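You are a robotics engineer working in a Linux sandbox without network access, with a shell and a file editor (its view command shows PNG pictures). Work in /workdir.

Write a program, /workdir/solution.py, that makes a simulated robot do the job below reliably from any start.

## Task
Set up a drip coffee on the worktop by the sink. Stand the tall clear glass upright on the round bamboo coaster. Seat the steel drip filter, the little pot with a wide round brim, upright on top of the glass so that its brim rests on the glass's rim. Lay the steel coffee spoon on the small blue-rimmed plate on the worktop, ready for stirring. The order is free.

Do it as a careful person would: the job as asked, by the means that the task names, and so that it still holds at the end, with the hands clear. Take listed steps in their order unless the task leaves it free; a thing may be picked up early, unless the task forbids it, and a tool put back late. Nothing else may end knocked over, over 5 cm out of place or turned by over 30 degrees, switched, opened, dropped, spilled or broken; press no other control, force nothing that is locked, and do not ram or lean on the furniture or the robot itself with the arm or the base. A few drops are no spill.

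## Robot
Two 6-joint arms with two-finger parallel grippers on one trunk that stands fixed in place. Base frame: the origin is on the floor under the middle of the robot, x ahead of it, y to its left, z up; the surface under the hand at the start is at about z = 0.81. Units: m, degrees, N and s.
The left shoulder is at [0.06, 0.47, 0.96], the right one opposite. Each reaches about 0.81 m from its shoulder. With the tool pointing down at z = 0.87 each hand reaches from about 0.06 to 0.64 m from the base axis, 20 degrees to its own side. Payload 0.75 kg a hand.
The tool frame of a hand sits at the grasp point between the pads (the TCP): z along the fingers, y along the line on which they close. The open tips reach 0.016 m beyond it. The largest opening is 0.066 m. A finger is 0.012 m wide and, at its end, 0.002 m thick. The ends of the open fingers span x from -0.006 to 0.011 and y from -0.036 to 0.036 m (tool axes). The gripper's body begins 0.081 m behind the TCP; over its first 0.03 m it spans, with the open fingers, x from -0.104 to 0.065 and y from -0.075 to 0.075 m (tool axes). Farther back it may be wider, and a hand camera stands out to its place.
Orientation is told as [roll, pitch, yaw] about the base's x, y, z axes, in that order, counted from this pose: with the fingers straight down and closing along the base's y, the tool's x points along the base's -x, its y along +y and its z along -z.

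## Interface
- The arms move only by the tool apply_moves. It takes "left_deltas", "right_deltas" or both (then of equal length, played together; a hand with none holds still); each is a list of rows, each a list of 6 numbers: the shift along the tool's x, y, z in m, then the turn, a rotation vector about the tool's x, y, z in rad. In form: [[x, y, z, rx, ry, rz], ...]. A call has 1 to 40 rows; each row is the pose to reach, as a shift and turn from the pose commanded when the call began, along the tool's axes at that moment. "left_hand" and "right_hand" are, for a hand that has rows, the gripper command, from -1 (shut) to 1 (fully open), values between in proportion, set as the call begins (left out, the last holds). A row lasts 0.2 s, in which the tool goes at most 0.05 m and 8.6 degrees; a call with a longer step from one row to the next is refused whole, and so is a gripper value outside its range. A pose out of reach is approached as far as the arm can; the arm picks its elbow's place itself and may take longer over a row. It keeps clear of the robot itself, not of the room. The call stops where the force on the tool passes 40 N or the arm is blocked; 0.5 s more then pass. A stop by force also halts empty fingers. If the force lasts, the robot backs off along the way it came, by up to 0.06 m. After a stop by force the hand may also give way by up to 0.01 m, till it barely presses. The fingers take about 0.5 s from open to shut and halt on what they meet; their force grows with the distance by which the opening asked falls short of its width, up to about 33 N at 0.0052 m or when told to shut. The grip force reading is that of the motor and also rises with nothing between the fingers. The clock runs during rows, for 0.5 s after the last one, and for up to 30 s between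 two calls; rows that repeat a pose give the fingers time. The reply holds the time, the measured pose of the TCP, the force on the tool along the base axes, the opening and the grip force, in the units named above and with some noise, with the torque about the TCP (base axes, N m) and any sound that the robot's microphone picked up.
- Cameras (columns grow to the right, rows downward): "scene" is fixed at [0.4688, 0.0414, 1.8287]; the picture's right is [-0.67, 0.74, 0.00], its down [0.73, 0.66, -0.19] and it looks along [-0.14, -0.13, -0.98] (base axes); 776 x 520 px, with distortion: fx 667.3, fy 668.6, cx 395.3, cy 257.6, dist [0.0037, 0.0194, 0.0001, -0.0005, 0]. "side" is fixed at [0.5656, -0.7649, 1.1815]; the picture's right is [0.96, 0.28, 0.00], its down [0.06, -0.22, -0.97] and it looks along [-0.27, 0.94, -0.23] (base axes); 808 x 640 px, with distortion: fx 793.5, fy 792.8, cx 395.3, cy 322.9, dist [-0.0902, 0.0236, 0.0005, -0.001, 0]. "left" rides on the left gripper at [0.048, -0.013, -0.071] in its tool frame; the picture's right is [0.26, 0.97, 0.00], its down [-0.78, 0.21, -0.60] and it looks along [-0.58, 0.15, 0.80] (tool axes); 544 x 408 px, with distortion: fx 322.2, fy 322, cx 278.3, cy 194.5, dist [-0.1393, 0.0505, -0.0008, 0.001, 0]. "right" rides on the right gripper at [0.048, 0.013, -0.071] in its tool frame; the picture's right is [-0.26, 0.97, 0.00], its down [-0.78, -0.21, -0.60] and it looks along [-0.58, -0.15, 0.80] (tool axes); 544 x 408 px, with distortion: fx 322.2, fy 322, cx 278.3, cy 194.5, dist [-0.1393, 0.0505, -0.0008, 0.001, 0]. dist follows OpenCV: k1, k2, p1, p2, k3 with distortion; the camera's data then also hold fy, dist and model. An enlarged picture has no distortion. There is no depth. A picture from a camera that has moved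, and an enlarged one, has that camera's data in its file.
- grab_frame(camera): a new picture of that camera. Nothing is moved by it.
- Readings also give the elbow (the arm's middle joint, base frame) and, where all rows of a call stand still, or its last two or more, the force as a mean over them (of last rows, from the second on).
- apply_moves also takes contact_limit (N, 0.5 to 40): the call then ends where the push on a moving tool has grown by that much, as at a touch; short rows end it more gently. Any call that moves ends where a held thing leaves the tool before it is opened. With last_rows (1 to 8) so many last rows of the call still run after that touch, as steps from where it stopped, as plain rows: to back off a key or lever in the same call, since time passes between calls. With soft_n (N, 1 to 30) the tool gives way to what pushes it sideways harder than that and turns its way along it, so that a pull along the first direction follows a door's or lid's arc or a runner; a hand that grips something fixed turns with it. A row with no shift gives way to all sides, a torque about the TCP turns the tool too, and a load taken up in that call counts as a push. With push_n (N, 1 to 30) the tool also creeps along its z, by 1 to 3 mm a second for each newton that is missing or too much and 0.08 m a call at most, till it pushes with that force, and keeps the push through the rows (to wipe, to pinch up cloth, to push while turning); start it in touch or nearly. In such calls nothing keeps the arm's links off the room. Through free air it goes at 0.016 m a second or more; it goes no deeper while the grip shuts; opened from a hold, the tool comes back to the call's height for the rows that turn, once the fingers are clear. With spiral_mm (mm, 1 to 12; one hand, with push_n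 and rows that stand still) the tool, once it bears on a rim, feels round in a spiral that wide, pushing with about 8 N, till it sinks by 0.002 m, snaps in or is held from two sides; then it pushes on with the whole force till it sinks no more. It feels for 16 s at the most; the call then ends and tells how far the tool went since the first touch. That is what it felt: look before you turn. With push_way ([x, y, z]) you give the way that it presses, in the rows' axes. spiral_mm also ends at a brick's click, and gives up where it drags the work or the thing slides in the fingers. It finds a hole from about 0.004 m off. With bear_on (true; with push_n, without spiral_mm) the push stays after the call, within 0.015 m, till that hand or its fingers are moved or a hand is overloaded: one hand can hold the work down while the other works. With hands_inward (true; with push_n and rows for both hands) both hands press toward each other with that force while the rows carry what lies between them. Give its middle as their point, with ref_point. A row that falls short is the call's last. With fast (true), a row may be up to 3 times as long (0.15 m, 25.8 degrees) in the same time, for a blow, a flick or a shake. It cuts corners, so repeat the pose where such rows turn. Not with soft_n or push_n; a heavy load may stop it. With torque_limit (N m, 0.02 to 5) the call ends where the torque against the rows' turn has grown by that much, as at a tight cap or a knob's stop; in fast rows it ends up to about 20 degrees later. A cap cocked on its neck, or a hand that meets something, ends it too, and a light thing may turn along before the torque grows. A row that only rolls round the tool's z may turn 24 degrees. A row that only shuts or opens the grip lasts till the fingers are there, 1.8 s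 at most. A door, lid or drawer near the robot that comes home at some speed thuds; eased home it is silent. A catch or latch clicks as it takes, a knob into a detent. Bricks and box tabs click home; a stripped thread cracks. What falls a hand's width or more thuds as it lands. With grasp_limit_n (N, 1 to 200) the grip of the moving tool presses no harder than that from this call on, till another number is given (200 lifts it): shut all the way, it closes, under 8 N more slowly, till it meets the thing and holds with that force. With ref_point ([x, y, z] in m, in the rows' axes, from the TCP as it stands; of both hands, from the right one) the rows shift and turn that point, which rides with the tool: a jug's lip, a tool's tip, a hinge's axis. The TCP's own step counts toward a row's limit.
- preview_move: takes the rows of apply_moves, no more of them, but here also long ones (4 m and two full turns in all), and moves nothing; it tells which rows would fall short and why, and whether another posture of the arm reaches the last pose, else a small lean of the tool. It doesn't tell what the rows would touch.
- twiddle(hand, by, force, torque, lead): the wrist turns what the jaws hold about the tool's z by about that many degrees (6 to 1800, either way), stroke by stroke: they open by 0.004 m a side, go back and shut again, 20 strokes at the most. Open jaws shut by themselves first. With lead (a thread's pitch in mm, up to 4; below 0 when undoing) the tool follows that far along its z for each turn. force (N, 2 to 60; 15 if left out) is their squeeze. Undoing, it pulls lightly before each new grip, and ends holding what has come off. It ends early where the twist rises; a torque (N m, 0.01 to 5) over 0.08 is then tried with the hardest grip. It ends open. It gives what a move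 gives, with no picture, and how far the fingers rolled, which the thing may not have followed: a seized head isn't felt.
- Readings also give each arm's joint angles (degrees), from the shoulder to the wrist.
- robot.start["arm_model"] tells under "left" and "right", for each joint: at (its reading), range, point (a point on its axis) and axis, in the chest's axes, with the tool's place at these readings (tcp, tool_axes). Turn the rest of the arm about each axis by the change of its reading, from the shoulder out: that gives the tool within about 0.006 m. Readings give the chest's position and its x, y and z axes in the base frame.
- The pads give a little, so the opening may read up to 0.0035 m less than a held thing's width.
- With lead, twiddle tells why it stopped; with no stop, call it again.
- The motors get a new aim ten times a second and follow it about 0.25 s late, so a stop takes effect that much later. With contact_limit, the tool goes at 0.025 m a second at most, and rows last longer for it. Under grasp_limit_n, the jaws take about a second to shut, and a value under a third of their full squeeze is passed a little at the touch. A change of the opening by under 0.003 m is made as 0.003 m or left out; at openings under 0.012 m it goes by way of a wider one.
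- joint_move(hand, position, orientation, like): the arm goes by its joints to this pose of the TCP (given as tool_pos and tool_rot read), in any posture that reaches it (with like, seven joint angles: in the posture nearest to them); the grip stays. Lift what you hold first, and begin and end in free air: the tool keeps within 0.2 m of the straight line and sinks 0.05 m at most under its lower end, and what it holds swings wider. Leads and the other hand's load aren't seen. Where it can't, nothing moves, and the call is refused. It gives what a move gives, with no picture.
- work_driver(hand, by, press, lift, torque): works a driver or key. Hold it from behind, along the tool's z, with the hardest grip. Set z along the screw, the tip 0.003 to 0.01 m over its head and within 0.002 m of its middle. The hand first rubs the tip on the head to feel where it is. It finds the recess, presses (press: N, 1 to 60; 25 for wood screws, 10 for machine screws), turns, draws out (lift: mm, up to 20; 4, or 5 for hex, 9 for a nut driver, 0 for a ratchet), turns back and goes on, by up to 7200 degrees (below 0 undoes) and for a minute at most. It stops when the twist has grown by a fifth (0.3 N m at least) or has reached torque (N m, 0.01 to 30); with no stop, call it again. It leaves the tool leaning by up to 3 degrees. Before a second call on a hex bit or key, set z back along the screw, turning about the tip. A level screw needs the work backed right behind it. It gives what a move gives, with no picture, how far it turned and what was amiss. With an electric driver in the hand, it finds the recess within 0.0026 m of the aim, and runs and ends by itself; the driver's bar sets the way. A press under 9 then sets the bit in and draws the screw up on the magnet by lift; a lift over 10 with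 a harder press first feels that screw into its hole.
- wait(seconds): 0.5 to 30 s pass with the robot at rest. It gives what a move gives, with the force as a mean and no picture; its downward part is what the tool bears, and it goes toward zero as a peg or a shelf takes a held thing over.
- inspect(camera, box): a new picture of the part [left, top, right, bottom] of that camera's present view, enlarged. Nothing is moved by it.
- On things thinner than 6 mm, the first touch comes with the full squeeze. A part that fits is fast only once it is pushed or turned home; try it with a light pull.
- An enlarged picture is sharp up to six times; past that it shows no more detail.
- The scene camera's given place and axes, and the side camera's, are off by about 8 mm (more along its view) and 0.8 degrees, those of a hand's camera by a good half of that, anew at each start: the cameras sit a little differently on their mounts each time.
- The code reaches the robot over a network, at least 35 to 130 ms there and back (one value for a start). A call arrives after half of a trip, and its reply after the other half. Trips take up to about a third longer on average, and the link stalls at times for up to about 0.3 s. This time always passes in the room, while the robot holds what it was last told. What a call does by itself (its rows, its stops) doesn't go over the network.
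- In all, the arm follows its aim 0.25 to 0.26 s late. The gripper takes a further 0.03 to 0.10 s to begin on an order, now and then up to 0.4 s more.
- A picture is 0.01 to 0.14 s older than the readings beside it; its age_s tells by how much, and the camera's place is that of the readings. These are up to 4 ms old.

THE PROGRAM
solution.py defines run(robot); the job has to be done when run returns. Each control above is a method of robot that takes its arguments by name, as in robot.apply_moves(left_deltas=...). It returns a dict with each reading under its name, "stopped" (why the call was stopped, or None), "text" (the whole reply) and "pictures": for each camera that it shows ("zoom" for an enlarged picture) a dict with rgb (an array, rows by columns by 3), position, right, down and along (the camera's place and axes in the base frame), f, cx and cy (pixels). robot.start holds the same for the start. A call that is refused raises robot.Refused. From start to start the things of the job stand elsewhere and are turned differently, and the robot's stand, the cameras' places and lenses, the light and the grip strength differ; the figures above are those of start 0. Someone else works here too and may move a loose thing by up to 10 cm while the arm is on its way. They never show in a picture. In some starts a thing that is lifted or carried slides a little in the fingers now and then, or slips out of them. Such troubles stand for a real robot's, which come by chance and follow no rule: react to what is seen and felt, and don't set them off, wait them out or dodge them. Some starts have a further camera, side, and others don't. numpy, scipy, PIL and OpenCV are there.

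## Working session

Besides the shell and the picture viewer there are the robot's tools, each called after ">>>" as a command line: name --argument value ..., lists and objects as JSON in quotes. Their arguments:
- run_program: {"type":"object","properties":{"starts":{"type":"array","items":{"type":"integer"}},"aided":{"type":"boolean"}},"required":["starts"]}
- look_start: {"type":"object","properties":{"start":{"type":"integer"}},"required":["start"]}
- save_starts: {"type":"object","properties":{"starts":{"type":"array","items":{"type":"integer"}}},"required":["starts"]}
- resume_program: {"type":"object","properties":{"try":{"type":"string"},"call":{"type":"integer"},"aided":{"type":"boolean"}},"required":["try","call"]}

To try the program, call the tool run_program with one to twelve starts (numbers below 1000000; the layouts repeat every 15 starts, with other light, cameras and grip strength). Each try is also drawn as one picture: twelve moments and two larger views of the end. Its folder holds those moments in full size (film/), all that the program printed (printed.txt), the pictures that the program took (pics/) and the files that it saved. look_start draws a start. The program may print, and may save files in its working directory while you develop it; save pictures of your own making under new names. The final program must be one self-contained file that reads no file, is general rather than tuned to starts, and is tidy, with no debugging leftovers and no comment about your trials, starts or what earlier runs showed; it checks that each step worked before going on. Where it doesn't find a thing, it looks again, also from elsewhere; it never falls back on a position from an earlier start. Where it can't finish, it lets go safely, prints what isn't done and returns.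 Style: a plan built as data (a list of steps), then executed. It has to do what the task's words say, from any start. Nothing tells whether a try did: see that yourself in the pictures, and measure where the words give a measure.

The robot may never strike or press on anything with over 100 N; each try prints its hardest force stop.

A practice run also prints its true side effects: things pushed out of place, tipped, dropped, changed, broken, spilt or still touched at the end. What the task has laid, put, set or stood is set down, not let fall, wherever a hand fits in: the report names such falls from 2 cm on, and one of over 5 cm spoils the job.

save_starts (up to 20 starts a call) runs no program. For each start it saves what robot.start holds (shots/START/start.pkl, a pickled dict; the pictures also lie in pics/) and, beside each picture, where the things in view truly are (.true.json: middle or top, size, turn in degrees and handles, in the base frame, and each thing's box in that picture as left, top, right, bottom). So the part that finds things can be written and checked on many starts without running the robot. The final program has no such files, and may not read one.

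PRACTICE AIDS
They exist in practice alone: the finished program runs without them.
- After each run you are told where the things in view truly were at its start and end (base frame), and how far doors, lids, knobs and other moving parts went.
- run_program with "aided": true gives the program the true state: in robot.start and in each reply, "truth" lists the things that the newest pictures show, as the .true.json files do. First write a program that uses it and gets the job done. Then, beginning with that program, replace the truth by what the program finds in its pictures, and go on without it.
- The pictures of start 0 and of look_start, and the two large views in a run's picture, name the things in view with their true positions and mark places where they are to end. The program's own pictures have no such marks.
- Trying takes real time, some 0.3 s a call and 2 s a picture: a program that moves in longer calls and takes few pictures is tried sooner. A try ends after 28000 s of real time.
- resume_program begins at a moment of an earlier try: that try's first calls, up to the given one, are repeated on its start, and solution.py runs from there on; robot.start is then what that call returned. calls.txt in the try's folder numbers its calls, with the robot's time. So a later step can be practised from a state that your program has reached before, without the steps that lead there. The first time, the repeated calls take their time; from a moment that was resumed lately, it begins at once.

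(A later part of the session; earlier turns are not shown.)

>>> run_program --starts '[15,16,17,18,19,20,21,23,25,27,28,29]' --aided true

```text
start 15: the program ran to its end; ended at 306 s after 157 calls; force stops 0; side effects: none; picture: runs/012_start15/film.png
truly, at the start (base frame, m): tall glass middle [0.57, -0.18, 0.868], turned 31.0 degrees; bamboo coaster middle [0.308, -0.092, 0.813], turned 112.0 degrees; drip coffee filter middle [0.293, 0.041, 0.843], turned -162.0 degrees; coffee spoon middle [0.419, 0.2, 0.815], turned 148.0 degrees; small plate middle [0.505, -0.006, 0.821], turned -4.0 degrees; sink tap spout middle [0.692, -0.862, 1.154], turned to 0.0 degrees (shut 0.0, open 60.0)
truly, at the end (base frame, m): tall glass middle [0.308, -0.094, 0.874], turned 30.0 degrees; bamboo coaster middle [0.308, -0.092, 0.813], turned 112.0 degrees; drip coffee filter middle [0.307, -0.097, 0.96], turned -163.0 degrees; coffee spoon middle [0.504, -0.008, 0.834], turned 139.0 degrees; small plate middle [0.505, -0.006, 0.821], turned -4.0 degrees; dish brush middle [0.4, 0.5, 0.83], turned -90.0 degrees; muddy lime middle [0.341, -0.3, 0.828], turned -90.0 degrees; muddy lime middle [0.391, -0.24, 0.829], turned -90.0 degrees; wiping cloth middle [0.49, 0.801, 0.816], its own corners [[0.371, 0.836, 0.813], [0.372, 0.832, 0.82], [0.589, 0.868, 0.819], [0.588, 0.872, 0.813]], 53% lying open
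truly, parts that move: sink tap spout turns from 0 (shut) to 60 (open) degrees: 0 at the start, 0 to 0 on the way, 0 at the end; soap pump slides from 0 (shut) to 14 (open) mm: -0 at the start, -0 to -0 on the way, -0 at the end; top window-side drawer slides from 0 (shut) to 360 (open) mm: -0 at the start, -0 to -0 on the way, -0 at the end
] lean [0. 0.] v=0.6363 | -true [ 17.5 -10.5   0. ] tilt 0 | sh [15.2 -8.   2.5] tw [ 1.1  0.3 -0.8]
[134 266.7s] at grasp    filter  [308.7  37.9 843.9] lean [0.  0.1] v=0.0013 | -true [ 16.7 -10.1   0.9] tilt 0
[135 268.5s] shut        filter  [309.6  38.6 844.7] lean [-0.3 -0.1] v=0.003 | -true [ 19.6 -11.4   1.7] tilt 0
[137 269.9s] held        filter  [308.8  38.  855. ] lean [ 0.9 -0.9] v=[ 0.4685  0.003  -0.0035  1.2692 -0.415  -0.    ] | -true [ 19.8 -10.   -2. ] tilt 1 | sh [16.  -8.2  2.5] tw [ 1.2  0.4 -0.8]
[138 269.9s] confirm     glass   [ 325.1 -107.9  873.5] lean [0. 0.] v=0.4435 | -true [ 17.1 -13.9  -0.5] tilt 0 | sh [ 17.3 -10.3  -1.6] tw [1.5 0.3 2.6]
[138 269.9s] route       filter  [346.7  25.4 904. ] lean [0. 0.] v=[0.018 0.018 0.018 0.018 0.036 0.061 0.095 0.139 0.139 0.139 0.139] | -true [ 57.7 -23.6  46. ] tilt 1
[140 274.1s] held        filter  [345.3  26.1 902.4] lean [0.1 0.3] v=[ 0.4936  0.003   0.0003  0.213   0.2066 -0.    ] | -true [18.3 -9.9 -1.6] tilt 0 | sh [15.5 -8.2  2.1] tw [ 1.1  0.2 -0.7]
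[142 279.6s] held        filter  [ 326.  -107.7  982.9] lean [-0.3 -0.3] v=[ 0.4947  0.003   0.0001 -0.0477 -0.0948  0.    ] | -true [18.  -9.7 -1.1] tilt 0 | sh [15.4 -8.1  1.4] tw [ 1.1  0.2 -0.7]
[143 279.6s] confirm     glass   [ 325.1 -106.4  873.5] lean [0. 0.] v=0.5175 | -true [ 17.1 -12.4  -0.5] tilt 0 | sh [ 17.3 -10.3  -1.6] tw [1.5 0.3 2.6]
[145 282.5s] watch held  filter  [ 326.6 -108.4  975.3] lean [-0.4 -0.4] v=0.4984 | -true [18.6 -9.4  0.3] tilt 0
[146 282.5s] held        filter  [ 326.1 -107.9  973.6] lean [-0.3 -0.4] v=[ 0.4972  0.003   0.     -0.0017 -0.025   0.    ] | -true [18.1 -8.9 -0.4] tilt 0 | sh [15.6 -7.8  1.6] tw [ 1.1  0.2 -0.7]
[148 285.4s] watch held  filter  [ 325.3 -108.2  968.7] lean [0.1 0.1] v=0.5013 | -true [ 19.3 -10.2   0.7] tilt 0
[149 285.4s] held        filter  [ 324.8 -107.7  966.9] lean [0.1 0.1] v=[ 0.494   0.003  -0.0001  0.0912  0.0248 -0.    ] | -true [18.8 -9.7 -1.1] tilt 0 | sh [15.6 -8.1  1.4] tw [ 1.1  0.2 -0.7]
[150 288.6s] down        filter  [ 325.2 -106.5  958.6] lean [ 0.1 -0. ] v=0.001 | -true [18.2 -9.5 -1.4] tilt 0
PLACED down fi [-1 -3 87] t0
[156 305.0s] still       filter  [ 324.2 -106.7  960. ] lean [-0.3  0.7] v=0.6338 | -true [17.2 -9.7 -0. ] tilt 0
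PLACED still fi [-1 -3 86] t0
[157 305.0s] still       spoon   [522.  -18.3 835. ] lean [-0. -0.] v=0.4954 | -true [ 18.  -10.3   1. ] tilt 9
glass on the coaster: done
spoon on the plate: done
filter on the glass: done

start 16: the program ran to its end; ended at 223 s after 128 calls; force stops 0; side effects: none; picture: runs/012_start16/film.png
truly, at the start (base frame, m): tall glass middle [0.59, -0.158, 0.868], turned -54.0 degrees; bamboo coaster middle [0.31, -0.094, 0.813], turned -38.0 degrees; drip coffee filter middle [0.337, 0.073, 0.843], turned -130.0 degrees; coffee spoon middle [0.478, 0.217, 0.815], turned -2.0 degrees; small plate middle [0.531, 0.08, 0.821], turned 48.0 degrees; muddy lime middle [0.37, -0.211, 0.828], turned -90.0 degrees; muddy lime middle [0.42, -0.151, 0.829], turned -90.0 degrees
truly, at the end (base frame, m): tall glass middle [0.313, -0.095, 0.874], turned -30.0 degrees; bamboo coaster middle [0.31, -0.094, 0.813], turned -38.0 degrees; drip coffee filter middle [0.315, -0.097, 0.96], turned -151.0 degrees; coffee spoon middle [0.521, 0.077, 0.833], turned -29.0 degrees; small plate middle [0.531, 0.08, 0.821], turned 48.0 degrees; dish brush middle [0.4, 0.5, 0.83], turned -90.0 degrees; wiping cloth middle [0.49, 0.801, 0.816], its own corners [[0.371, 0.836, 0.813], [0.372, 0.832, 0.82], [0.589, 0.868, 0.819], [0.588, 0.872, 0.813]], 53% lying open; muddy lime middle [0.37, -0.211, 0.828], turned -90.0 degrees
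truly, parts that move: tomato ketchup bottle flip lid turns from 0 (shut) to 150 (open) degrees: -0 at the start, -0 to -0 on the way, -0 at the end; soap pump slides from 0 (shut) to 14 (open) mm: -0 at the start, -0 to -0 on the way, -0 at the end; top window-side drawer slides from 0 (shut) to 360 (open) mm: -0 at the start, -0 to -0 on the way, -0 at the end
 ] tilt 0 | sh [ -3.  -12.4   5.2] tw [ 3.   0.2 -4.2]
[ 99 178.4s] at grasp    filter  [339.6  52.5 842.7] lean [-0.1  0.1] v=0.0008 | -true [  2.6 -20.5  -0.3] tilt 0
[100 180.1s] shut        filter  [340.1  53.5 843.9] lean [-0.3 -0. ] v=0.006 | -true [  3.1 -19.5   0.9] tilt 1
[102 181.5s] held        filter  [335.2  54.9 853.5] lean [ 6.  -7.3] v=[ 0.505   0.0044 -0.0055  8.1588 -5.6186 -0.    ] | -true [  2.2 -20.1  -0.5] tilt 10 | sh [ -2.7 -12.8   6. ] tw [ 2.9  0.2 -4.2]
[103 181.5s] confirm     glass   [ 315.4 -116.5  873.5] lean [0. 0.] v=0.4128 | -true [  2.4 -21.5  -0.5] tilt 0 | sh [  3.9 -19.6   3. ] tw [-1.  -1.   1.2]
[103 181.5s] route       filter  [323.8  31.1 892.2] lean [0. 0.] v=[0.018 0.018 0.018 0.018 0.019 0.049 0.089 0.139 0.139 0.139 0.139] | -true [ -9.2 -43.9  37.2] tilt 10
[105 186.2s] held        filter  [321.9  31.3 886.9] lean [ 0.5 -1.1] v=[ 0.4878  0.0044 -0.0005  0.2585 -0.7651  0.    ] | -true [  2.9 -19.7  -1.1] tilt 1 | sh [ -5.3 -12.    3.5] tw [ 3.4  0.4 -3.3]
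[107 192.1s] held        filter  [ 315.3 -115.8  980.6] lean [-0.1  0.2] v=[ 0.4871  0.0044 -0.     -0.0578 -0.1106  0.    ] | -true [  0.3 -18.8  -1.4] tilt 0 | sh [ -7.5 -11.2   1.9] tw [ 3.4 -0.  -3.2]
[108 192.1s] confirm     glass   [ 315.3 -115.9  873.5] lean [0. 0.] v=0.4921 | -true [  2.3 -20.9  -0.5] tilt 0 | sh [  3.9 -19.6   3. ] tw [-1.  -1.   1.2]
[110 195.2s] watch held  filter  [ 315.  -117.5  975.9] lean [0.2 0.1] v=0.4382 | -true [  1.  -19.5   1.9] tilt 0
[111 195.2s] held        filter  [ 314.5 -117.7  973.7] lean [-0.1  0.2] v=[ 0.5     0.0044  0.0003 -0.051   0.1077  0.    ] | -true [ -0.5 -18.7  -0.3] tilt 0 | sh [ -7.6 -11.3   2.1] tw [ 3.4 -0.  -3.2]
[115 200.0s] watch held  filter  [ 317.5 -115.3  971.1] lean [-0.6 -0.5] v=0.4429 | -true [  0.5 -19.3   2.1] tilt 1
[116 200.0s] held        filter  [ 316.9 -115.5  968.7] lean [-0.5 -0.2] v=[ 0.5044  0.0044 -0.0001  0.0103 -0.0061 -0.    ] | -true [ -0.1 -19.5  -0.3] tilt 1 | sh [ -7.4 -11.3   2.2] tw [ 3.4 -0.  -3.2]
[121 207.2s] down        filter  [ 314.7 -116.6  959.5] lean [0.1 0.1] v=0.001 | -true [ -0.3 -19.6  -0.5] tilt 0
PLACED down fi [ 2 -2 86] t0
[127 222.1s] still       filter  [ 315.5 -114.3  960. ] lean [-0.1  0.8] v=0.6996 | -true [  0.5 -17.3  -0. ] tilt 0
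PLACED still fi [ 2 -2 86] t0
[128 222.1s] still       spoon   [523.3  56.  835. ] lean [0. 0.] v=0.5589 | -true [  2.3 -21.    2. ] tilt 4
glass on the coaster: done
spoon on the plate: done
filter on the glass: done

start 17: the program ran to its end; ended at 208 s after 116 calls; force stops 0; side effects: none; picture: runs/012_start17/film.png
truly, at the start (base frame, m): tall glass middle [0.547, -0.059, 0.868], turned -56.0 degrees; bamboo coaster middle [0.299, -0.039, 0.813], turned 138.0 degrees; drip coffee filter middle [0.313, 0.182, 0.843], turned 84.0 degrees; coffee spoon middle [0.388, 0.315, 0.815], turned 6.0 degrees; small plate middle [0.516, 0.128, 0.821], turned 61.0 degrees; dish brush middle [0.4, 0.5, 0.83], turned -90.0 degrees; sink tap spout middle [0.692, -0.862, 1.154], turned to 0.0 degrees (shut 0.0, open 60.0); bag of lemons middle [0.744, -0.598, 1.236], turned -90.0 degrees; opened fish sauce bottle cap middle [0.72, 0.31, 1.004], turned -90.0 degrees; soap pump middle [0.756, -0.51, 0.965], slid to -0.0 (shut 0.0, open 0.014); small plate middle [0.46, -0.68, 0.639], turned -90.0 degrees; rice bowl middle [0.44, -0.522, 0.656], turned -90.0 degrees; opened fish sauce bottle middle [0.72, 0.31, 0.91], turned -90.0 degrees
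truly, at the end (base frame, m): tall glass middle [0.301, -0.041, 0.874], turned -61.0 degrees; bamboo coaster middle [0.299, -0.039, 0.813], turned 138.0 degrees; drip coffee filter middle [0.3, -0.04, 0.96], turned 49.0 degrees; coffee spoon middle [0.496, 0.131, 0.83], turned -30.0 degrees; small plate middle [0.516, 0.128, 0.821], turned 61.0 degrees; dish brush middle [0.4, 0.5, 0.83], turned -90.0 degrees
truly, parts that move: sink tap spout turns from 0 (shut) to 60 (open) degrees: 0 at the start, 0 to 0 on the way, 0 at the end; soap pump slides from 0 (shut) to 14 (open) mm: -0 at the start, -0 to -0 on the way, -0 at the end; tomato ketchup bottle flip lid turns from 0 (shut) to 150 (open) degrees: -0 at the start, -0 to -0 on the way, -0 at the end; top window-side drawer slides from 0 (shut) to 360 (open) mm: -0 at the start, -0 to -0 on the way, -0 at the end
10.5 203.3 841.7] lean [ 0.1 -0.2] v=0.0022 | -true [-2.5 21.3 -1.3] tilt 0
[ 92 165.1s] shut        filter  [312.8 203.3 842.4] lean [-0.3 -0.1] v=0.0039 | -true [ 0.8 22.3 -0.6] tilt 0
[ 94 166.7s] held        filter  [308.9 198.7 857.5] lean [0.5 7.2] v=[ 0.4769  0.0031 -0.0027 -5.7608 -4.0207 -0.    ] | -true [-1.1 19.7 -0.5] tilt 7 | sh [-3.6 16.1 -0.5] tw [ 0.9 -1.7 -1.9]
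[ 95 166.7s] confirm     glass   [295.3 -17.5 873.5] lean [0. 0.] v=0.4907 | -true [-4.7 22.5 -0.5] tilt 0 | sh [-5.3 15.1  2.2] tw [0.6 3.  3.4]
[ 95 166.7s] route       filter  [302.  178.3 861. ] lean [0. 0.] v=[0.018 0.018 0.018 0.018 0.018 0.018 0.018 0.031 0.11  0.139 0.139] | -true [-8.   0.3  2. ] tilt 7
[ 97 171.0s] held        filter  [305.1 201.7 860.8] lean [0.4 0.3] v=[ 0.5224  0.0028 -0.0002 -0.392   0.3235 -0.    ] | -true [-0.9 19.7 -0.2] tilt 1 | sh [-2.6 16.2 -0.2] tw [ 0.9 -1.8 -1.8]
[ 99 174.2s] held        filter  [298.8 134.5 859.8] lean [ 0.5 -0.2] v=[ 0.5707  0.0028 -0.0004 -0.579   0.2478  0.    ] | -true [-2.2 19.5 -1.2] tilt 0 | sh [-3.7 16.  -0.9] tw [ 0.9 -2.  -1.6]
[101 180.3s] held        filter  [295.6 -16.4 982.7] lean [-1.1  2.8] v=[ 0.5255  0.0022  0.0006  0.2701 -2.5213 -0.    ] | -true [-3.4 19.6 -0.3] tilt 3 | sh [-2.9 17.2 -1.6] tw [ 0.6 -2.4  0. ]
[102 180.3s] confirm     glass   [295.4 -18.2 873.5] lean [0. 0.] v=0.5179 | -true [-4.6 21.8 -0.5] tilt 0 | sh [-5.3 15.1  2.2] tw [0.6 3.  3.4]
[104 183.2s] watch held  filter  [293.7 -20.1 975.9] lean [-0.3 -0. ] v=0.6024 | -true [-4.3 17.9  1.9] tilt 0
[105 183.2s] held        filter  [295.1 -18.8 973.5] lean [-0.3  0.2] v=[ 0.5262  0.0022 -0.0001 -0.0337  0.0747 -0.    ] | -true [-2.9 20.2 -0.5] tilt 0 | sh [-2.5 17.4 -1.6] tw [ 0.6 -2.4  0.1]
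[107 186.7s] watch held  filter  [294.2 -20.5 969.7] lean [ 0.1 -0.3] v=0.5929 | -true [-4.8 18.5  1.7] tilt 0
[108 186.7s] held        filter  [295.7 -19.1 966.9] lean [0. 0.] v=[ 0.5136  0.0022 -0.      0.016  -0.0719  0.    ] | -true [-3.3 19.9 -1.1] tilt 0 | sh [-2.7 17.1 -1.4] tw [ 0.6 -2.4  0. ]
[109 190.3s] down        filter  [296.8 -20.7 959.6] lean [-0.2  0.7] v=0.001 | -true [-2.2 19.3 -0.4] tilt 0
PLACED down fi [-1  1 86] t0
[115 207.2s] still       filter  [296.1 -20.9 960. ] lean [ 0.2 -0.3] v=0.761 | -true [-3.9 19.1 -0. ] tilt 0
PLACED still fi [-1  1 86] t0
[116 207.2s] still       spoon   [493.2 149.2 835. ] lean [0. 0.] v=0.668 | -true [-2.8 18.2  5. ] tilt 6
glass on the coaster: done
spoon on the plate: done
filter on the glass: done

start 18: the program ran to its end; ended at 219 s after 118 calls; force stops 0; side effects: none; picture: runs/012_start18/film.png
truly, at the start (base frame, m): tall glass middle [0.474, -0.216, 0.868], turned 23.0 degrees; bamboo coaster middle [0.319, -0.107, 0.813], turned -92.0 degrees; drip coffee filter middle [0.341, 0.113, 0.843], turned -83.0 degrees; coffee spoon middle [0.469, 0.217, 0.815], turned -77.0 degrees; small plate middle [0.569, 0.01, 0.821], turned -3.0 degrees; muddy lime middle [0.391, -0.24, 0.829], turned -90.0 degrees; muddy lime middle [0.341, -0.3, 0.828], turned -90.0 degrees
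truly, at the end (base frame, m): tall glass middle [0.318, -0.109, 0.874], turned 50.0 degrees; bamboo coaster middle [0.316, -0.105, 0.813], turned -93.0 degrees; drip coffee filter middle [0.319, -0.11, 0.96], turned -117.0 degrees; coffee spoon middle [0.549, 0.019, 0.83], turned -34.0 degrees; small plate middle [0.569, 0.01, 0.821], turned -3.0 degrees; dish brush middle [0.4, 0.5, 0.83], turned -90.0 degrees; muddy lime middle [0.341, -0.3, 0.828], turned -90.0 degrees; muddy lime middle [0.391, -0.24, 0.829], turned -90.0 degrees; wiping cloth middle [0.49, 0.801, 0.816], its own corners [[0.371, 0.836, 0.813], [0.372, 0.832, 0.82], [0.589, 0.868, 0.819], [0.588, 0.873, 0.813]], 53% lying open; tomato ketchup bottle flip lid middle [0.73, 0.535, 1.01], turned to -0.0 degrees (shut 0.0, open 150.0); flask cup middle [0.73, 0.64, 1.042], turned -90.0 degrees
truly, parts that move: tomato ketchup bottle flip lid turns from 0 (shut) to 150 (open) degrees: -0 at the start, -0 to -0 on the way, -0 at the end; top window-side drawer slides from 0 (shut) to 360 (open) mm: -0 at the start, -0 to -0 on the way, -0 at the end
1 0.1] v=0.0019 | -true [-3.3  5.5  0.5] tilt 0
[ 92 174.0s] shut        filter  [338.7 120.1 845.6] lean [-0.1 -0.2] v=0.0076 | -true [0.7 5.1 1.6] tilt 3
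[ 94 175.4s] held        filter  [337.6 122.5 857.9] lean [ 0.3 -9.1] v=[ 0.6043  0.0056 -0.0027  3.2304 -8.2786 -0.    ] | -true [-1.4  4.5 -0.1] tilt 9 | sh [-1.   2.6 -1.4] tw [-1.4  1.2 -1. ]
[ 95 175.4s] confirm     glass   [ 316.2 -106.1  873.5] lean [0. 0.] v=0.4065 | -true [-0.8  2.9 -0.5] tilt 0 | sh [-7.8 -0.7  3. ] tw [-2.2 -0.4  0.4]
[ 95 175.4s] route       filter  [327.1  70.7 861. ] lean [0. 0.] v=[0.018 0.018 0.018 0.018 0.018 0.018 0.031 0.093 0.139 0.139 0.139] | -true [-11.9 -47.3   2. ] tilt 9
[ 97 180.5s] held        filter  [333.8 101.1 858.4] lean [-0.8 -0.1] v=[ 0.5598  0.0056  0.     -0.0199 -0.1402  0.    ] | -true [-1.2  5.1  0.4] tilt 1 | sh [ 0.8  2.  -0.6] tw [-1.2  0.6 -1.7]
[ 99 185.0s] held        filter  [325.   22.4 898.5] lean [ 1.8 -2.2] v=[ 0.5132  0.0048 -0.0155  2.9411 -0.7113  0.    ] | -true [-2.   4.4  0.5] tilt 3 | sh [1.7 1.4 0.4] tw [-1.1  0.5 -1.9]
[101 190.3s] held        filter  [ 317.8 -104.8  984.2] lean [ 0.2 -0.8] v=[ 0.5793  0.0048 -0.0004  0.2208  0.4935 -0.    ] | -true [-2.2  4.2 -0.8] tilt 1 | sh [2.4 0.8 0.5] tw [-0.9  0.4 -2.1]
[102 190.3s] confirm     glass   [ 316.4 -104.   873.5] lean [0. 0.] v=0.4957 | -true [-0.6  5.  -0.5] tilt 0 | sh [-7.8 -0.7  3. ] tw [-2.2 -0.4  0.4]
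[106 195.6s] watch held  filter  [ 317.4 -106.9  972.7] lean [-0.5  0.1] v=0.4728 | -true [-0.6  5.1  0.7] tilt 0
[107 195.6s] held        filter  [ 316.4 -107.3  971.8] lean [0.1 0. ] v=[ 0.5715  0.0048  0.      0.0337 -0.0432 -0.    ] | -true [-1.6  4.7 -0.2] tilt 0 | sh [2.5 0.7 0.6] tw [-0.9  0.4 -2. ]
[109 198.7s] watch held  filter  [ 316.  -106.9  969.3] lean [-0.7  0.3] v=0.4939 | -true [-1.   4.1  0.3] tilt 0
[110 198.7s] held        filter  [ 314.7 -107.3  969.1] lean [-0.1  0.2] v=[ 0.582   0.0048  0.0001 -0.114  -0.1396 -0.    ] | -true [-2.3  3.7  0.1] tilt 0 | sh [2.3 0.7 1.2] tw [-0.9  0.4 -2.1]
[111 202.3s] down        filter  [ 316.7 -106.2  960.8] lean [-0.4 -0.1] v=0.001 | -true [-1.3  3.8  0.8] tilt 0
PLACED down fi [ 1 -1 86] t0
[117 218.3s] still       filter  [ 317.6 -106.1  960. ] lean [ 0.7 -0.3] v=0.7277 | -true [-1.4  3.9 -0. ] tilt 0
PLACED still fi [ 1 -1 86] t0
[118 218.3s] still       spoon   [547.9  23.3 835. ] lean [0. 0.] v=0.738 | -true [-1.1  4.3  5. ] tilt 7
glass on the coaster: done
spoon on the plate: done
filter on the glass: done

start 19: the program ran to its end; ended at 220 s after 117 calls; force stops 0; side effects: none; picture: runs/012_start19/film.png
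truly, at the start (base frame, m): tall glass middle [0.541, -0.125, 0.868], turned 8.0 degrees; bamboo coaster middle [0.3, -0.086, 0.813], turned -139.0 degrees; drip coffee filter middle [0.353, 0.058, 0.843], turned -160.0 degrees; coffee spoon middle [0.339, 0.228, 0.815], turned -58.0 degrees; small plate middle [0.533, 0.056, 0.821], turned -147.0 degrees; muddy lime middle [0.37, -0.192, 0.828], turned -90.0 degrees; muddy lime middle [0.42, -0.132, 0.829], turned -90.0 degrees
truly, at the end (base frame, m): tall glass middle [0.301, -0.085, 0.874], turned 17.0 degrees; bamboo coaster middle [0.3, -0.086, 0.813], turned -139.0 degrees; drip coffee filter middle [0.302, -0.085, 0.96], turned -152.0 degrees; coffee spoon middle [0.529, 0.058, 0.833], turned -39.0 degrees; small plate middle [0.533, 0.056, 0.821], turned -147.0 degrees; dish brush middle [0.4, 0.5, 0.83], turned -90.0 degrees; wiping cloth middle [0.49, 0.801, 0.816], its own corners [[0.371, 0.836, 0.813], [0.372, 0.832, 0.82], [0.589, 0.868, 0.819], [0.588, 0.873, 0.813]], 53% lying open; muddy lime middle [0.37, -0.192, 0.828], turned -90.0 degrees
truly, parts that move: tomato ketchup bottle flip lid turns from 0 (shut) to 150 (open) degrees: -0 at the start, -0 to -0 on the way, -0 at the end; top window-side drawer slides from 0 (shut) to 360 (open) mm: -0 at the start, -0 to -0 on the way, -0 at the end
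 pick sees   filter  [347.9  54.  843. ] lean [0. 0.] v=0.6472 | -true [-5.1 -4.   0. ] tilt 0 | sh [  2.  -13.2  -4.1] tw [-1.7  1.9 -0.2]
[ 93 177.9s] at grasp    filter  [348.5  54.9 843.3] lean [0.2 0.1] v=0.0012 | -true [-4.5 -3.1  0.3] tilt 0
[ 94 179.7s] shut        filter  [350.1  55.2 844.1] lean [ 0.1 -0. ] v=0.0032 | -true [-1.9 -3.8  1.1] tilt 0
[ 96 181.2s] held        filter  [347.2  53.6 857.3] lean [ 0.5 -2.6] v=[ 0.504   0.003  -0.0025  2.2632 -2.079   0.    ] | -true [-4.8 -4.4  0.3] tilt 3 | sh [  1.9 -13.5  -3.7] tw [-1.8  2.  -0.2]
[ 97 181.2s] confirm     glass   [296.2 -90.8 873.5] lean [0. 0.] v=0.4435 | -true [-4.8 -4.8 -0.5] tilt 0 | sh [-0.3 -4.4 -0.8] tw [ 0.1 -2.   1.3]
[ 97 181.2s] route       filter  [351.5  42.1 880.8] lean [0. 0.] v=[0.018 0.018 0.018 0.018 0.018 0.038 0.074 0.121 0.139 0.139 0.139] | -true [ -0.5 -15.9  21.8] tilt 3
[ 99 185.6s] held        filter  [348.7  40.7 878.4] lean [ 0.7 -0.4] v=[ 0.5224  0.0029 -0.0004  0.3912  0.0634  0.    ] | -true [-4.3 -3.3 -0.6] tilt 1 | sh [  1.5 -13.   -4. ] tw [-1.7  2.  -0.1]
[101 191.5s] held        filter  [293.1 -91.8 982.8] lean [0.2 0.3] v=[ 0.5002  0.0029  0.0003 -0.0047 -0.3001  0.    ] | -true [-4.9 -3.8 -0.2] tilt 1 | sh [ -0.3 -12.8  -4. ] tw [-1.7  2.1  0. ]
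[102 191.5s] confirm     glass   [296.2 -91.1 873.5] lean [0. 0.] v=0.5182 | -true [-4.8 -5.1 -0.5] tilt 0 | sh [-0.3 -4.4 -0.8] tw [ 0.1 -2.   1.3]
[105 195.6s] watch held  filter  [295.6 -91.1 973. ] lean [0.  0.3] v=0.4578 | -true [-4.4 -3.1  1. ] tilt 0
[106 195.6s] held        filter  [295.2 -91.3 972.3] lean [ 0.1 -0. ] v=[ 0.504   0.0029 -0.0001  0.0239 -0.0703 -0.    ] | -true [-4.8 -3.3  0.3] tilt 0 | sh [ -0.2 -12.6  -3.7] tw [-1.7  2.2 -0. ]
[108 198.7s] watch held  filter  [294.9 -91.5 968.9] lean [0.1 0.5] v=0.4562 | -true [-5.1 -3.5  0.9] tilt 1
[109 198.7s] held        filter  [294.7 -92.  967.8] lean [0.1 0.3] v=[ 0.4982  0.0029 -0.      0.028  -0.0259  0.    ] | -true [-5.3 -4.  -0.2] tilt 1 | sh [ -0.2 -13.   -3.6] tw [-1.7  2.1 -0. ]
[110 202.3s] down        filter  [296.2 -89.  960.4] lean [-0.2 -0.5] v=0.001 | -true [-4.8 -4.   0.4] tilt 0
PLACED down fi [ 0  1 86] t0
[116 217.8s] still       filter  [296.5 -87.3 960. ] lean [0.2 0.7] v=0.6075 | -true [-5.5 -2.3 -0. ] tilt 0
PLACED still fi [ 1  0 86] t0
[117 217.8s] still       spoon   [522.4  55.  835. ] lean [0. 0.] v=0.647 | -true [-6.6 -3.   2. ] tilt 4
glass on the coaster: done
spoon on the plate: done
filter on the glass: done

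start 20: the program ran to its end; ended at 208 s after 115 calls; force stops 0; side effects: none; picture: runs/012_start20/film.png
truly, at the start (base frame, m): tall glass middle [0.56, -0.09, 0.868], turned 39.0 degrees; bamboo coaster middle [0.356, -0.105, 0.813], turned -171.0 degrees; drip coffee filter middle [0.398, 0.07, 0.843], turned -104.0 degrees; coffee spoon middle [0.473, 0.252, 0.815], turned 37.0 degrees; small plate middle [0.604, 0.055, 0.821], turned 1.0 degrees; muddy lime middle [0.42, -0.219, 0.828], turned -90.0 degrees; muddy lime middle [0.47, -0.159, 0.829], turned -90.0 degrees
truly, at the end (base frame, m): tall glass middle [0.359, -0.104, 0.874], turned 39.0 degrees; bamboo coaster middle [0.356, -0.105, 0.813], turned -171.0 degrees; drip coffee filter middle [0.358, -0.106, 0.96], turned -127.0 degrees; coffee spoon middle [0.589, 0.059, 0.83], turned -31.0 degrees; small plate middle [0.604, 0.055, 0.821], turned 1.0 degrees; dish brush middle [0.45, 0.5, 0.83], turned -90.0 degrees; muddy lime middle [0.42, -0.219, 0.828], turned -90.0 degrees
truly, parts that move: top window-side drawer slides from 0 (shut) to 360 (open) mm: -0 at the start, -0 to -0 on the way, -0 at the end
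 ]
[ 89 163.8s] pick sees   filter  [393.7  76.6 843. ] lean [0. 0.] v=0.6923 | -true [-4.3  6.6  0. ] tilt 0 | sh [-7.3 10.7 -0.7] tw [-0.3 -2.1  0.1]
[ 90 167.3s] at grasp    filter  [394.1  76.9 843.9] lean [-0.2 -0.1] v=0.001 | -true [-3.9  6.9  0.9] tilt 0
[ 91 169.1s] shut        filter  [395.5  77.3 844.6] lean [-0.5 -0.1] v=0.0043 | -true [-1.5  8.3  1.6] tilt 1
[ 93 170.5s] held        filter  [391.1  74.8 855.2] lean [ 1.4 -0.6] v=[ 0.5083  0.0043 -0.0019  1.4579 -0.6766  0.    ] | -true [-3.9  6.8  0.2] tilt 1 | sh [-7.1 10.3 -0.9] tw [-0.2 -2.2  0.2]
[ 94 170.5s] confirm     glass   [353.7 -99.9 873.5] lean [0. 0.] v=0.4537 | -true [-5.3  4.1 -0.5] tilt 0 | sh [-0.1  5.8  0.5] tw [ 0.6 -2.4  1.6]
[ 94 170.5s] route       filter  [372.   47.8 873. ] lean [0. 0.] v=[0.018 0.018 0.018 0.018 0.018 0.03  0.07  0.12  0.139 0.139 0.139] | -true [-23.  -21.2  16. ] tilt 1
[ 96 174.9s] held        filter  [369.4  46.8 871. ] lean [ 0.7 -0.2] v=[ 0.5122  0.004  -0.      0.0565 -0.0077 -0.    ] | -true [-4.6  6.8 -0. ] tilt 0 | sh [-7.8 10.7  0.2] tw [ 0.1 -2.1  0.5]
[ 98 180.4s] held        filter  [ 353.5 -101.1  983.1] lean [0.1 0.6] v=[ 0.5035  0.004   0.0004 -0.2379 -0.2588  0.    ] | -true [-4.5  6.9  0.1] tilt 1 | sh [-6.8 11.   0.4] tw [-0.1 -2.   0.4]
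[ 99 180.4s] confirm     glass   [353.3 -99.4 873.5] lean [0. 0.] v=0.502 | -true [-5.7  4.6 -0.5] tilt 0 | sh [-0.1  5.8  0.5] tw [ 0.6 -2.4  1.6]
[104 186.5s] watch held  filter  [352.9 -99.3 969.6] lean [0.2 0.2] v=0.4369 | -true [-5.1  6.7 -0.4] tilt 0
[105 186.5s] held        filter  [352.8 -99.6 970.2] lean [0.5 0.3] v=[ 0.5176  0.004  -0.0002  0.1451  0.1572 -0.    ] | -true [-5.2  6.4  0.2] tilt 1 | sh [-7.  10.7  0.6] tw [-0.1 -1.9  0.4]
[106 186.5s] watch held  filter  [352.8 -99.6 968.8] lean [0.3 0.2] v=0.4397 | -true [-5.2  6.4 -1.2] tilt 1
[107 186.5s] held        filter  [352.3 -99.9 970.1] lean [0.4 0.3] v=[ 0.5099  0.004   0.0002 -0.0207 -0.1578 -0.    ] | -true [-4.7  6.1  0.1] tilt 1 | sh [-7.1 10.5  0.9] tw [-0.1 -1.9  0.4]
[108 191.8s] down        filter  [352.7 -99.1 960.8] lean [0.1 0.2] v=0.001 | -true [-5.3  5.9  0.8] tilt 0
PLACED down fi [-1 -1 86] t0
[114 207.1s] still       filter  [352.8 -99.1 960. ] lean [-0.  -0.3] v=0.719 | -true [-5.2  6.9 -0. ] tilt 0
PLACED still fi [-1 -2 86] t0
[115 207.1s] still       spoon   [584.   72.4 835. ] lean [-0. -0.] v=0.3955 | -true [-5.  13.4  5. ] tilt 6
glass on the coaster: done
spoon on the plate: done
filter on the glass: done

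start 21: the program ran to its end; ended at 217 s after 124 calls; force stops 0; side effects: none; picture: runs/012_start21/film.png
truly, at the start (base frame, m): tall glass middle [0.569, -0.167, 0.868], turned 154.0 degrees; bamboo coaster middle [0.347, -0.027, 0.813], turned -86.0 degrees; drip coffee filter middle [0.302, 0.098, 0.843], turned 70.0 degrees; coffee spoon middle [0.308, 0.249, 0.815], turned -106.0 degrees; small plate middle [0.522, 0.231, 0.821], turned -1.0 degrees; sink tap spout middle [0.692, -0.862, 1.154], turned to 0.0 degrees (shut 0.0, open 60.0); muddy lime middle [0.42, -0.147, 0.829], turned -90.0 degrees; bag of lemons middle [0.744, -0.598, 1.236], turned -90.0 degrees; muddy lime middle [0.37, -0.207, 0.828], turned -90.0 degrees; small plate middle [0.46, -0.68, 0.639], turned -90.0 degrees; dish brush middle [0.4, 0.5, 0.83], turned -90.0 degrees
truly, at the end (base frame, m): tall glass middle [0.346, -0.028, 0.874], turned 172.0 degrees; bamboo coaster middle [0.347, -0.027, 0.813], turned -86.0 degrees; drip coffee filter middle [0.346, -0.026, 0.96], turned 36.0 degrees; coffee spoon middle [0.506, 0.234, 0.83], turned -31.0 degrees; small plate middle [0.522, 0.231, 0.821], turned -1.0 degrees; dish brush middle [0.4, 0.5, 0.83], turned -90.0 degrees; muddy lime middle [0.37, -0.207, 0.828], turned -90.0 degrees
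truly, parts that move: sink tap spout turns from 0 (shut) to 60 (open) degrees: 0 at the start, 0 to 0 on the way, 0 at the end; soap pump slides from 0 (shut) to 14 (open) mm: -0 at the start, -0 to -0 on the way, -0 at the end; tomato ketchup bottle flip lid turns from 0 (shut) to 150 (open) degrees: -0 at the start, -0 to -0 on the way, -0 at the end; top window-side drawer slides from 0 (shut) to 360 (open) mm: -0 at the start, -0 to -0 on the way, -0 at the end
er  [298.2 104.5 841.9] lean [-0.  0.] v=0.0016 | -true [-3.8  6.5 -1.1] tilt 0
[ 96 170.8s] shut        filter  [299.5 102.9 843.2] lean [-0.3  0.2] v=0.0059 | -true [-3.5  6.9 -0.8] tilt 2
[ 98 172.2s] held        filter  [301.1 100.2 861.9] lean [-1.9  4. ] v=[ 0.5203  0.0053  0.0001 -1.7433 -3.4472 -0.    ] | -true [-2.9  6.2 -1.1] tilt 5 | sh [ 2.5 12.4 -2.7] tw [0.5 1.1 2.8]
[ 99 172.2s] confirm     glass   [344.7 -19.8 873.5] lean [0. 0.] v=0.4822 | -true [-1.3  8.2 -0.5] tilt 0 | sh [-2.8  8.2  3.7] tw [ 1.6 -1.1 -0. ]
[ 99 172.2s] route       filter  [323.1 129.1 865.8] lean [0. 0.] v=[0.019 0.018 0.018 0.018 0.018 0.023 0.055 0.101 0.139 0.139 0.139] | -true [19.1 35.1  2.8] tilt 5
[101 176.6s] held        filter  [314.3 137.4 861. ] lean [-0.1  0.5] v=[ 0.5503  0.0053 -0.0001  0.0985 -0.3038 -0.    ] | -true [-2.7  6.4 -1. ] tilt 0 | sh [ 0.7 11.4 -1.7] tw [0.2 1.4 2.5]
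[103 180.5s] held        filter  [327.2  98.  930.4] lean [0.4 0.3] v=[ 0.6085  0.0053  0.     -0.0467  0.2762  0.    ] | -true [-2.8  6.  -0.6] tilt 0 | sh [ 0.2 10.3 -1.7] tw [-0.   1.7  2. ]
[105 185.7s] held        filter  [343.1 -19.8 978. ] lean [ 0.3 -0.2] v=[ 0.5592  0.0053  0.0002 -0.0453 -0.1681 -0.    ] | -true [-2.9  6.2 -1. ] tilt 0 | sh [ 0.6 11.3 -1. ] tw [0.2 1.8 1.6]
[106 185.7s] confirm     glass   [344.7 -21.1 873.5] lean [0. 0.] v=0.5126 | -true [-1.3  6.9 -0.5] tilt 0 | sh [-2.8  8.2  3.7] tw [ 1.6 -1.1 -0. ]
[109 189.6s] watch held  filter  [344.2 -21.3 973.5] lean [-0.1  0.1] v=0.5671 | -true [-2.8  4.7  1.5] tilt 0
[110 189.6s] held        filter  [344.4 -19.8 971.8] lean [-0.4  0.1] v=[ 0.5633  0.0053  0.0001  0.2541 -0.2063 -0.    ] | -true [-2.6  6.2 -0.2] tilt 0 | sh [ 1. 11. -1.] tw [0.1 1.8 1.6]
[115 195.7s] watch held  filter  [343.3 -19.9 970.5] lean [-0.1 -0.1] v=0.5737 | -true [-2.7  4.1  1.5] tilt 0
[116 195.7s] held        filter  [343.5 -18.7 968.9] lean [-0.3 -0.1] v=[ 0.551   0.0053  0.      0.0421 -0.0525 -0.    ] | -true [-2.5  5.3 -0.1] tilt 0 | sh [ 1.  10.9 -1.4] tw [0.1 1.8 1.6]
[117 199.4s] down        filter  [343.1 -20.3 959.5] lean [0.2 0.1] v=0.001 | -true [-1.9  5.7 -0.5] tilt 0
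PLACED down fi [-1  2 87] t0
[123 215.7s] still       filter  [343.8 -19.1 960. ] lean [ 0.5 -0.1] v=0.7529 | -true [-2.2  6.9 -0. ] tilt 0
PLACED still fi [ 0  2 86] t0
[124 215.7s] still       spoon   [505.2 238.2 835. ] lean [-0. -0.] v=0.4746 | -true [-0.8  4.2  5. ] tilt 6
glass on the coaster: done
spoon on the plate: done
filter on the glass: done

start 23: the program ran to its end; ended at 202 s after 114 calls; force stops 0; side effects: none; picture: runs/012_start23/film.png
truly, at the start (base frame, m): tall glass middle [0.546, -0.168, 0.868], turned -32.0 degrees; bamboo coaster middle [0.316, -0.155, 0.813], turned -8.0 degrees; drip coffee filter middle [0.315, 0.025, 0.843], turned 55.0 degrees; coffee spoon middle [0.415, 0.206, 0.815], turned -36.0 degrees; small plate middle [0.564, 0.011, 0.821], turned 158.0 degrees; muddy lime middle [0.37, -0.283, 0.828], turned -90.0 degrees; muddy lime middle [0.42, -0.223, 0.829], turned -90.0 degrees; dish brush middle [0.4, 0.45, 0.83], turned -90.0 degrees
truly, at the end (base frame, m): tall glass middle [0.319, -0.157, 0.874], turned -36.0 degrees; bamboo coaster middle [0.316, -0.155, 0.813], turned -8.0 degrees; drip coffee filter middle [0.32, -0.158, 0.96], turned 38.0 degrees; coffee spoon middle [0.562, 0.007, 0.835], turned -41.0 degrees; small plate middle [0.564, 0.011, 0.821], turned 158.0 degrees; dish brush middle [0.4, 0.45, 0.83], turned -90.0 degrees; muddy lime middle [0.37, -0.283, 0.828], turned -90.0 degrees; wiping cloth middle [0.49, 0.751, 0.816], its own corners [[0.371, 0.786, 0.813], [0.372, 0.782, 0.82], [0.589, 0.818, 0.819], [0.588, 0.823, 0.813]], 53% lying open; flask cup middle [0.73, 0.59, 1.042], turned -90.0 degrees; muddy lime middle [0.42, -0.223, 0.829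], turned -90.0 degrees; tomato ketchup bottle flip lid middle [0.73, 0.485, 1.01], turned to -0.0 degrees (shut 0.0, open 150.0)
truly, parts that move: tomato ketchup bottle flip lid turns from 0 (shut) to 150 (open) degrees: -0 at the start, -0 to -0 on the way, -0 at the end; top window-side drawer slides from 0 (shut) to 360 (open) mm: -0 at the start, -0 to -0 on the way, -0 at the end
 [ 0.4 -1.9  3.5]
[ 90 161.6s] pick sees   filter  [320.4  28.9 843. ] lean [0. 0.] v=0.6043 | -true [5.4 3.9 0. ] tilt 0 | sh [4.4 7.2 1.2] tw [ 0.4 -1.8  3.6]
[ 91 164.9s] at grasp    filter  [320.9  27.7 842.3] lean [-0.  -0.1] v=0.0014 | -true [ 5.9  2.7 -0.7] tilt 0
[ 92 166.7s] shut        filter  [321.   27.6 841.5] lean [-0.1 -0. ] v=0.003 | -true [ 7.   0.6 -1.5] tilt 0
[ 94 168.2s] held        filter  [319.8  32.  865.1] lean [ 0.7 -1.1] v=[ 0.3959  0.003   0.0008  1.0098 -0.4318  0.    ] | -true [5.8 4.  0.1] tilt 1 | sh [4.4 7.2 1.2] tw [ 0.4 -1.8  3.6]
[ 95 168.2s] confirm     glass   [ 326.4 -153.9  873.5] lean [0. 0.] v=0.4433 | -true [ 7.4  4.1 -0.5] tilt 0 | sh [-6.7  7.8 -4.7] tw [ 1.2  4.5 -0.7]
[ 95 168.2s] route       filter  [322.9  -0.8 868.6] lean [0. 0.] v=[0.022 0.018 0.018 0.018 0.018 0.026 0.068 0.12  0.139 0.139 0.139] | -true [  8.9 -29.8   2.6] tilt 1
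[ 97 171.9s] held        filter  [321.4  -1.5 867.2] lean [ 0.4 -0.1] v=[ 0.4001  0.003  -0.      0.2729 -0.1595  0.    ] | -true [6.4 4.5 0.2] tilt 1 | sh [4.1 7.5 1.1] tw [ 0.3 -1.7  3.8]
[ 99 177.8s] held        filter  [ 329.5 -153.6  983.8] lean [-0.4  0.3] v=[ 0.4075  0.003   0.0001 -0.155   0.0054 -0.    ] | -true [ 6.5  4.4 -0.2] tilt 1 | sh [6.6 6.2 0.3] tw [-0.1 -1.9  3.6]
[100 177.8s] confirm     glass   [ 326.1 -154.1  873.5] lean [0. 0.] v=0.4902 | -true [ 7.1  3.9 -0.5] tilt 0 | sh [-6.7  7.8 -4.7] tw [ 1.2  4.5 -0.7]
[102 180.8s] watch held  filter  [ 327.  -154.8  974. ] lean [0.4 0.4] v=0.4736 | -true [8.  4.2 1. ] tilt 0
[103 180.8s] held        filter  [ 326.3 -155.4  973.5] lean [-0. -0.] v=[ 0.42    0.003   0.0001  0.0516 -0.0028  0.    ] | -true [7.3 3.6 0.5] tilt 0 | sh [6.4 6.2 0.1] tw [-0.1 -1.9  3.6]
[105 183.9s] watch held  filter  [ 326.6 -153.2  969.8] lean [0.1 0.1] v=0.4664 | -true [7.6 4.8 0.8] tilt 0
[106 183.9s] held        filter  [ 326.3 -154.1  969.1] lean [-0.3 -0.1] v=[ 0.4089  0.003   0.0001 -0.1217 -0.0217  0.    ] | -true [7.3 3.9 0.1] tilt 0 | sh [6.4 6.4 0.4] tw [-0.1 -1.9  3.7]
[107 187.1s] down        filter  [ 326.4 -154.2  960.1] lean [-0.3 -0.1] v=0.001 | -true [7.4 3.8 0.1] tilt 0
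PLACED down fi [ 0 -1 87] t0
[113 201.2s] still       filter  [ 326.3 -153.9  960. ] lean [-0.1  0.1] v=0.7133 | -true [ 6.3  4.1 -0. ] tilt 0
PLACED still fi [ 1 -1 86] t0
[114 201.2s] still       spoon   [566.8  13.5 835. ] lean [0. 0.] v=0.6675 | -true [4.8 6.5 0. ] tilt 1
glass on the coaster: done
spoon on the plate: done
filter on the glass: done

start 25: the program ran to its end; ended at 223 s after 115 calls; force stops 0; side effects: none; picture: runs/012_start25/film.png
truly, at the start (base frame, m): tall glass middle [0.55, -0.146, 0.868], turned 135.0 degrees; bamboo coaster middle [0.33, -0.097, 0.813], turned 170.0 degrees; drip coffee filter middle [0.353, 0.039, 0.843], turned 94.0 degrees; coffee spoon middle [0.397, 0.171, 0.815], turned 180.0 degrees; small plate middle [0.536, 0.02, 0.821], turned -83.0 degrees; muddy lime middle [0.42, -0.209, 0.829], turned -90.0 degrees; muddy lime middle [0.37, -0.269, 0.828], turned -90.0 degrees
truly, at the end (base frame, m): tall glass middle [0.328, -0.099, 0.874], turned 128.0 degrees; bamboo coaster middle [0.33, -0.097, 0.813], turned 170.0 degrees; drip coffee filter middle [0.33, -0.1, 0.96], turned 99.0 degrees; coffee spoon middle [0.539, 0.022, 0.835], turned -38.0 degrees; small plate middle [0.537, 0.02, 0.821], turned -84.0 degrees; dish brush middle [0.4, 0.5, 0.83], turned -90.0 degrees; muddy lime middle [0.37, -0.269, 0.828], turned -90.0 degrees; wiping cloth middle [0.49, 0.801, 0.816], its own corners [[0.371, 0.836, 0.813], [0.372, 0.832, 0.82], [0.589, 0.868, 0.819], [0.588, 0.872, 0.813]], 53% lying open
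truly, parts that move: tomato ketchup bottle flip lid turns from 0 (shut) to 150 (open) degrees: -0 at the start, -0 to -0 on the way, -0 at the end; soap pump slides from 0 (shut) to 14 (open) mm: -0 at the start, -0 to -0 on the way, -0 at the end; top window-side drawer slides from 0 (shut) to 360 (open) mm: -0 at the start, -0 to -0 on the way, -0 at the end
1.9 -3.7] tw [-1.  -3.6 -2.3]
[ 90 179.4s] pick sees   filter  [357.8  44.2 843. ] lean [0. 0.] v=0.6792 | -true [4.8 5.2 0. ] tilt 0 | sh [ 1.4 12.1 -3.3] tw [-0.9 -3.7 -2.2]
[ 91 182.9s] at grasp    filter  [358.6  44.  844.5] lean [-0.   0.2] v=0.0017 | -true [5.6 5.  1.5] tilt 0
[ 92 184.7s] shut        filter  [360.1  45.4 845.2] lean [-0.4 -0.1] v=0.0054 | -true [4.1 2.4 2.2] tilt 1
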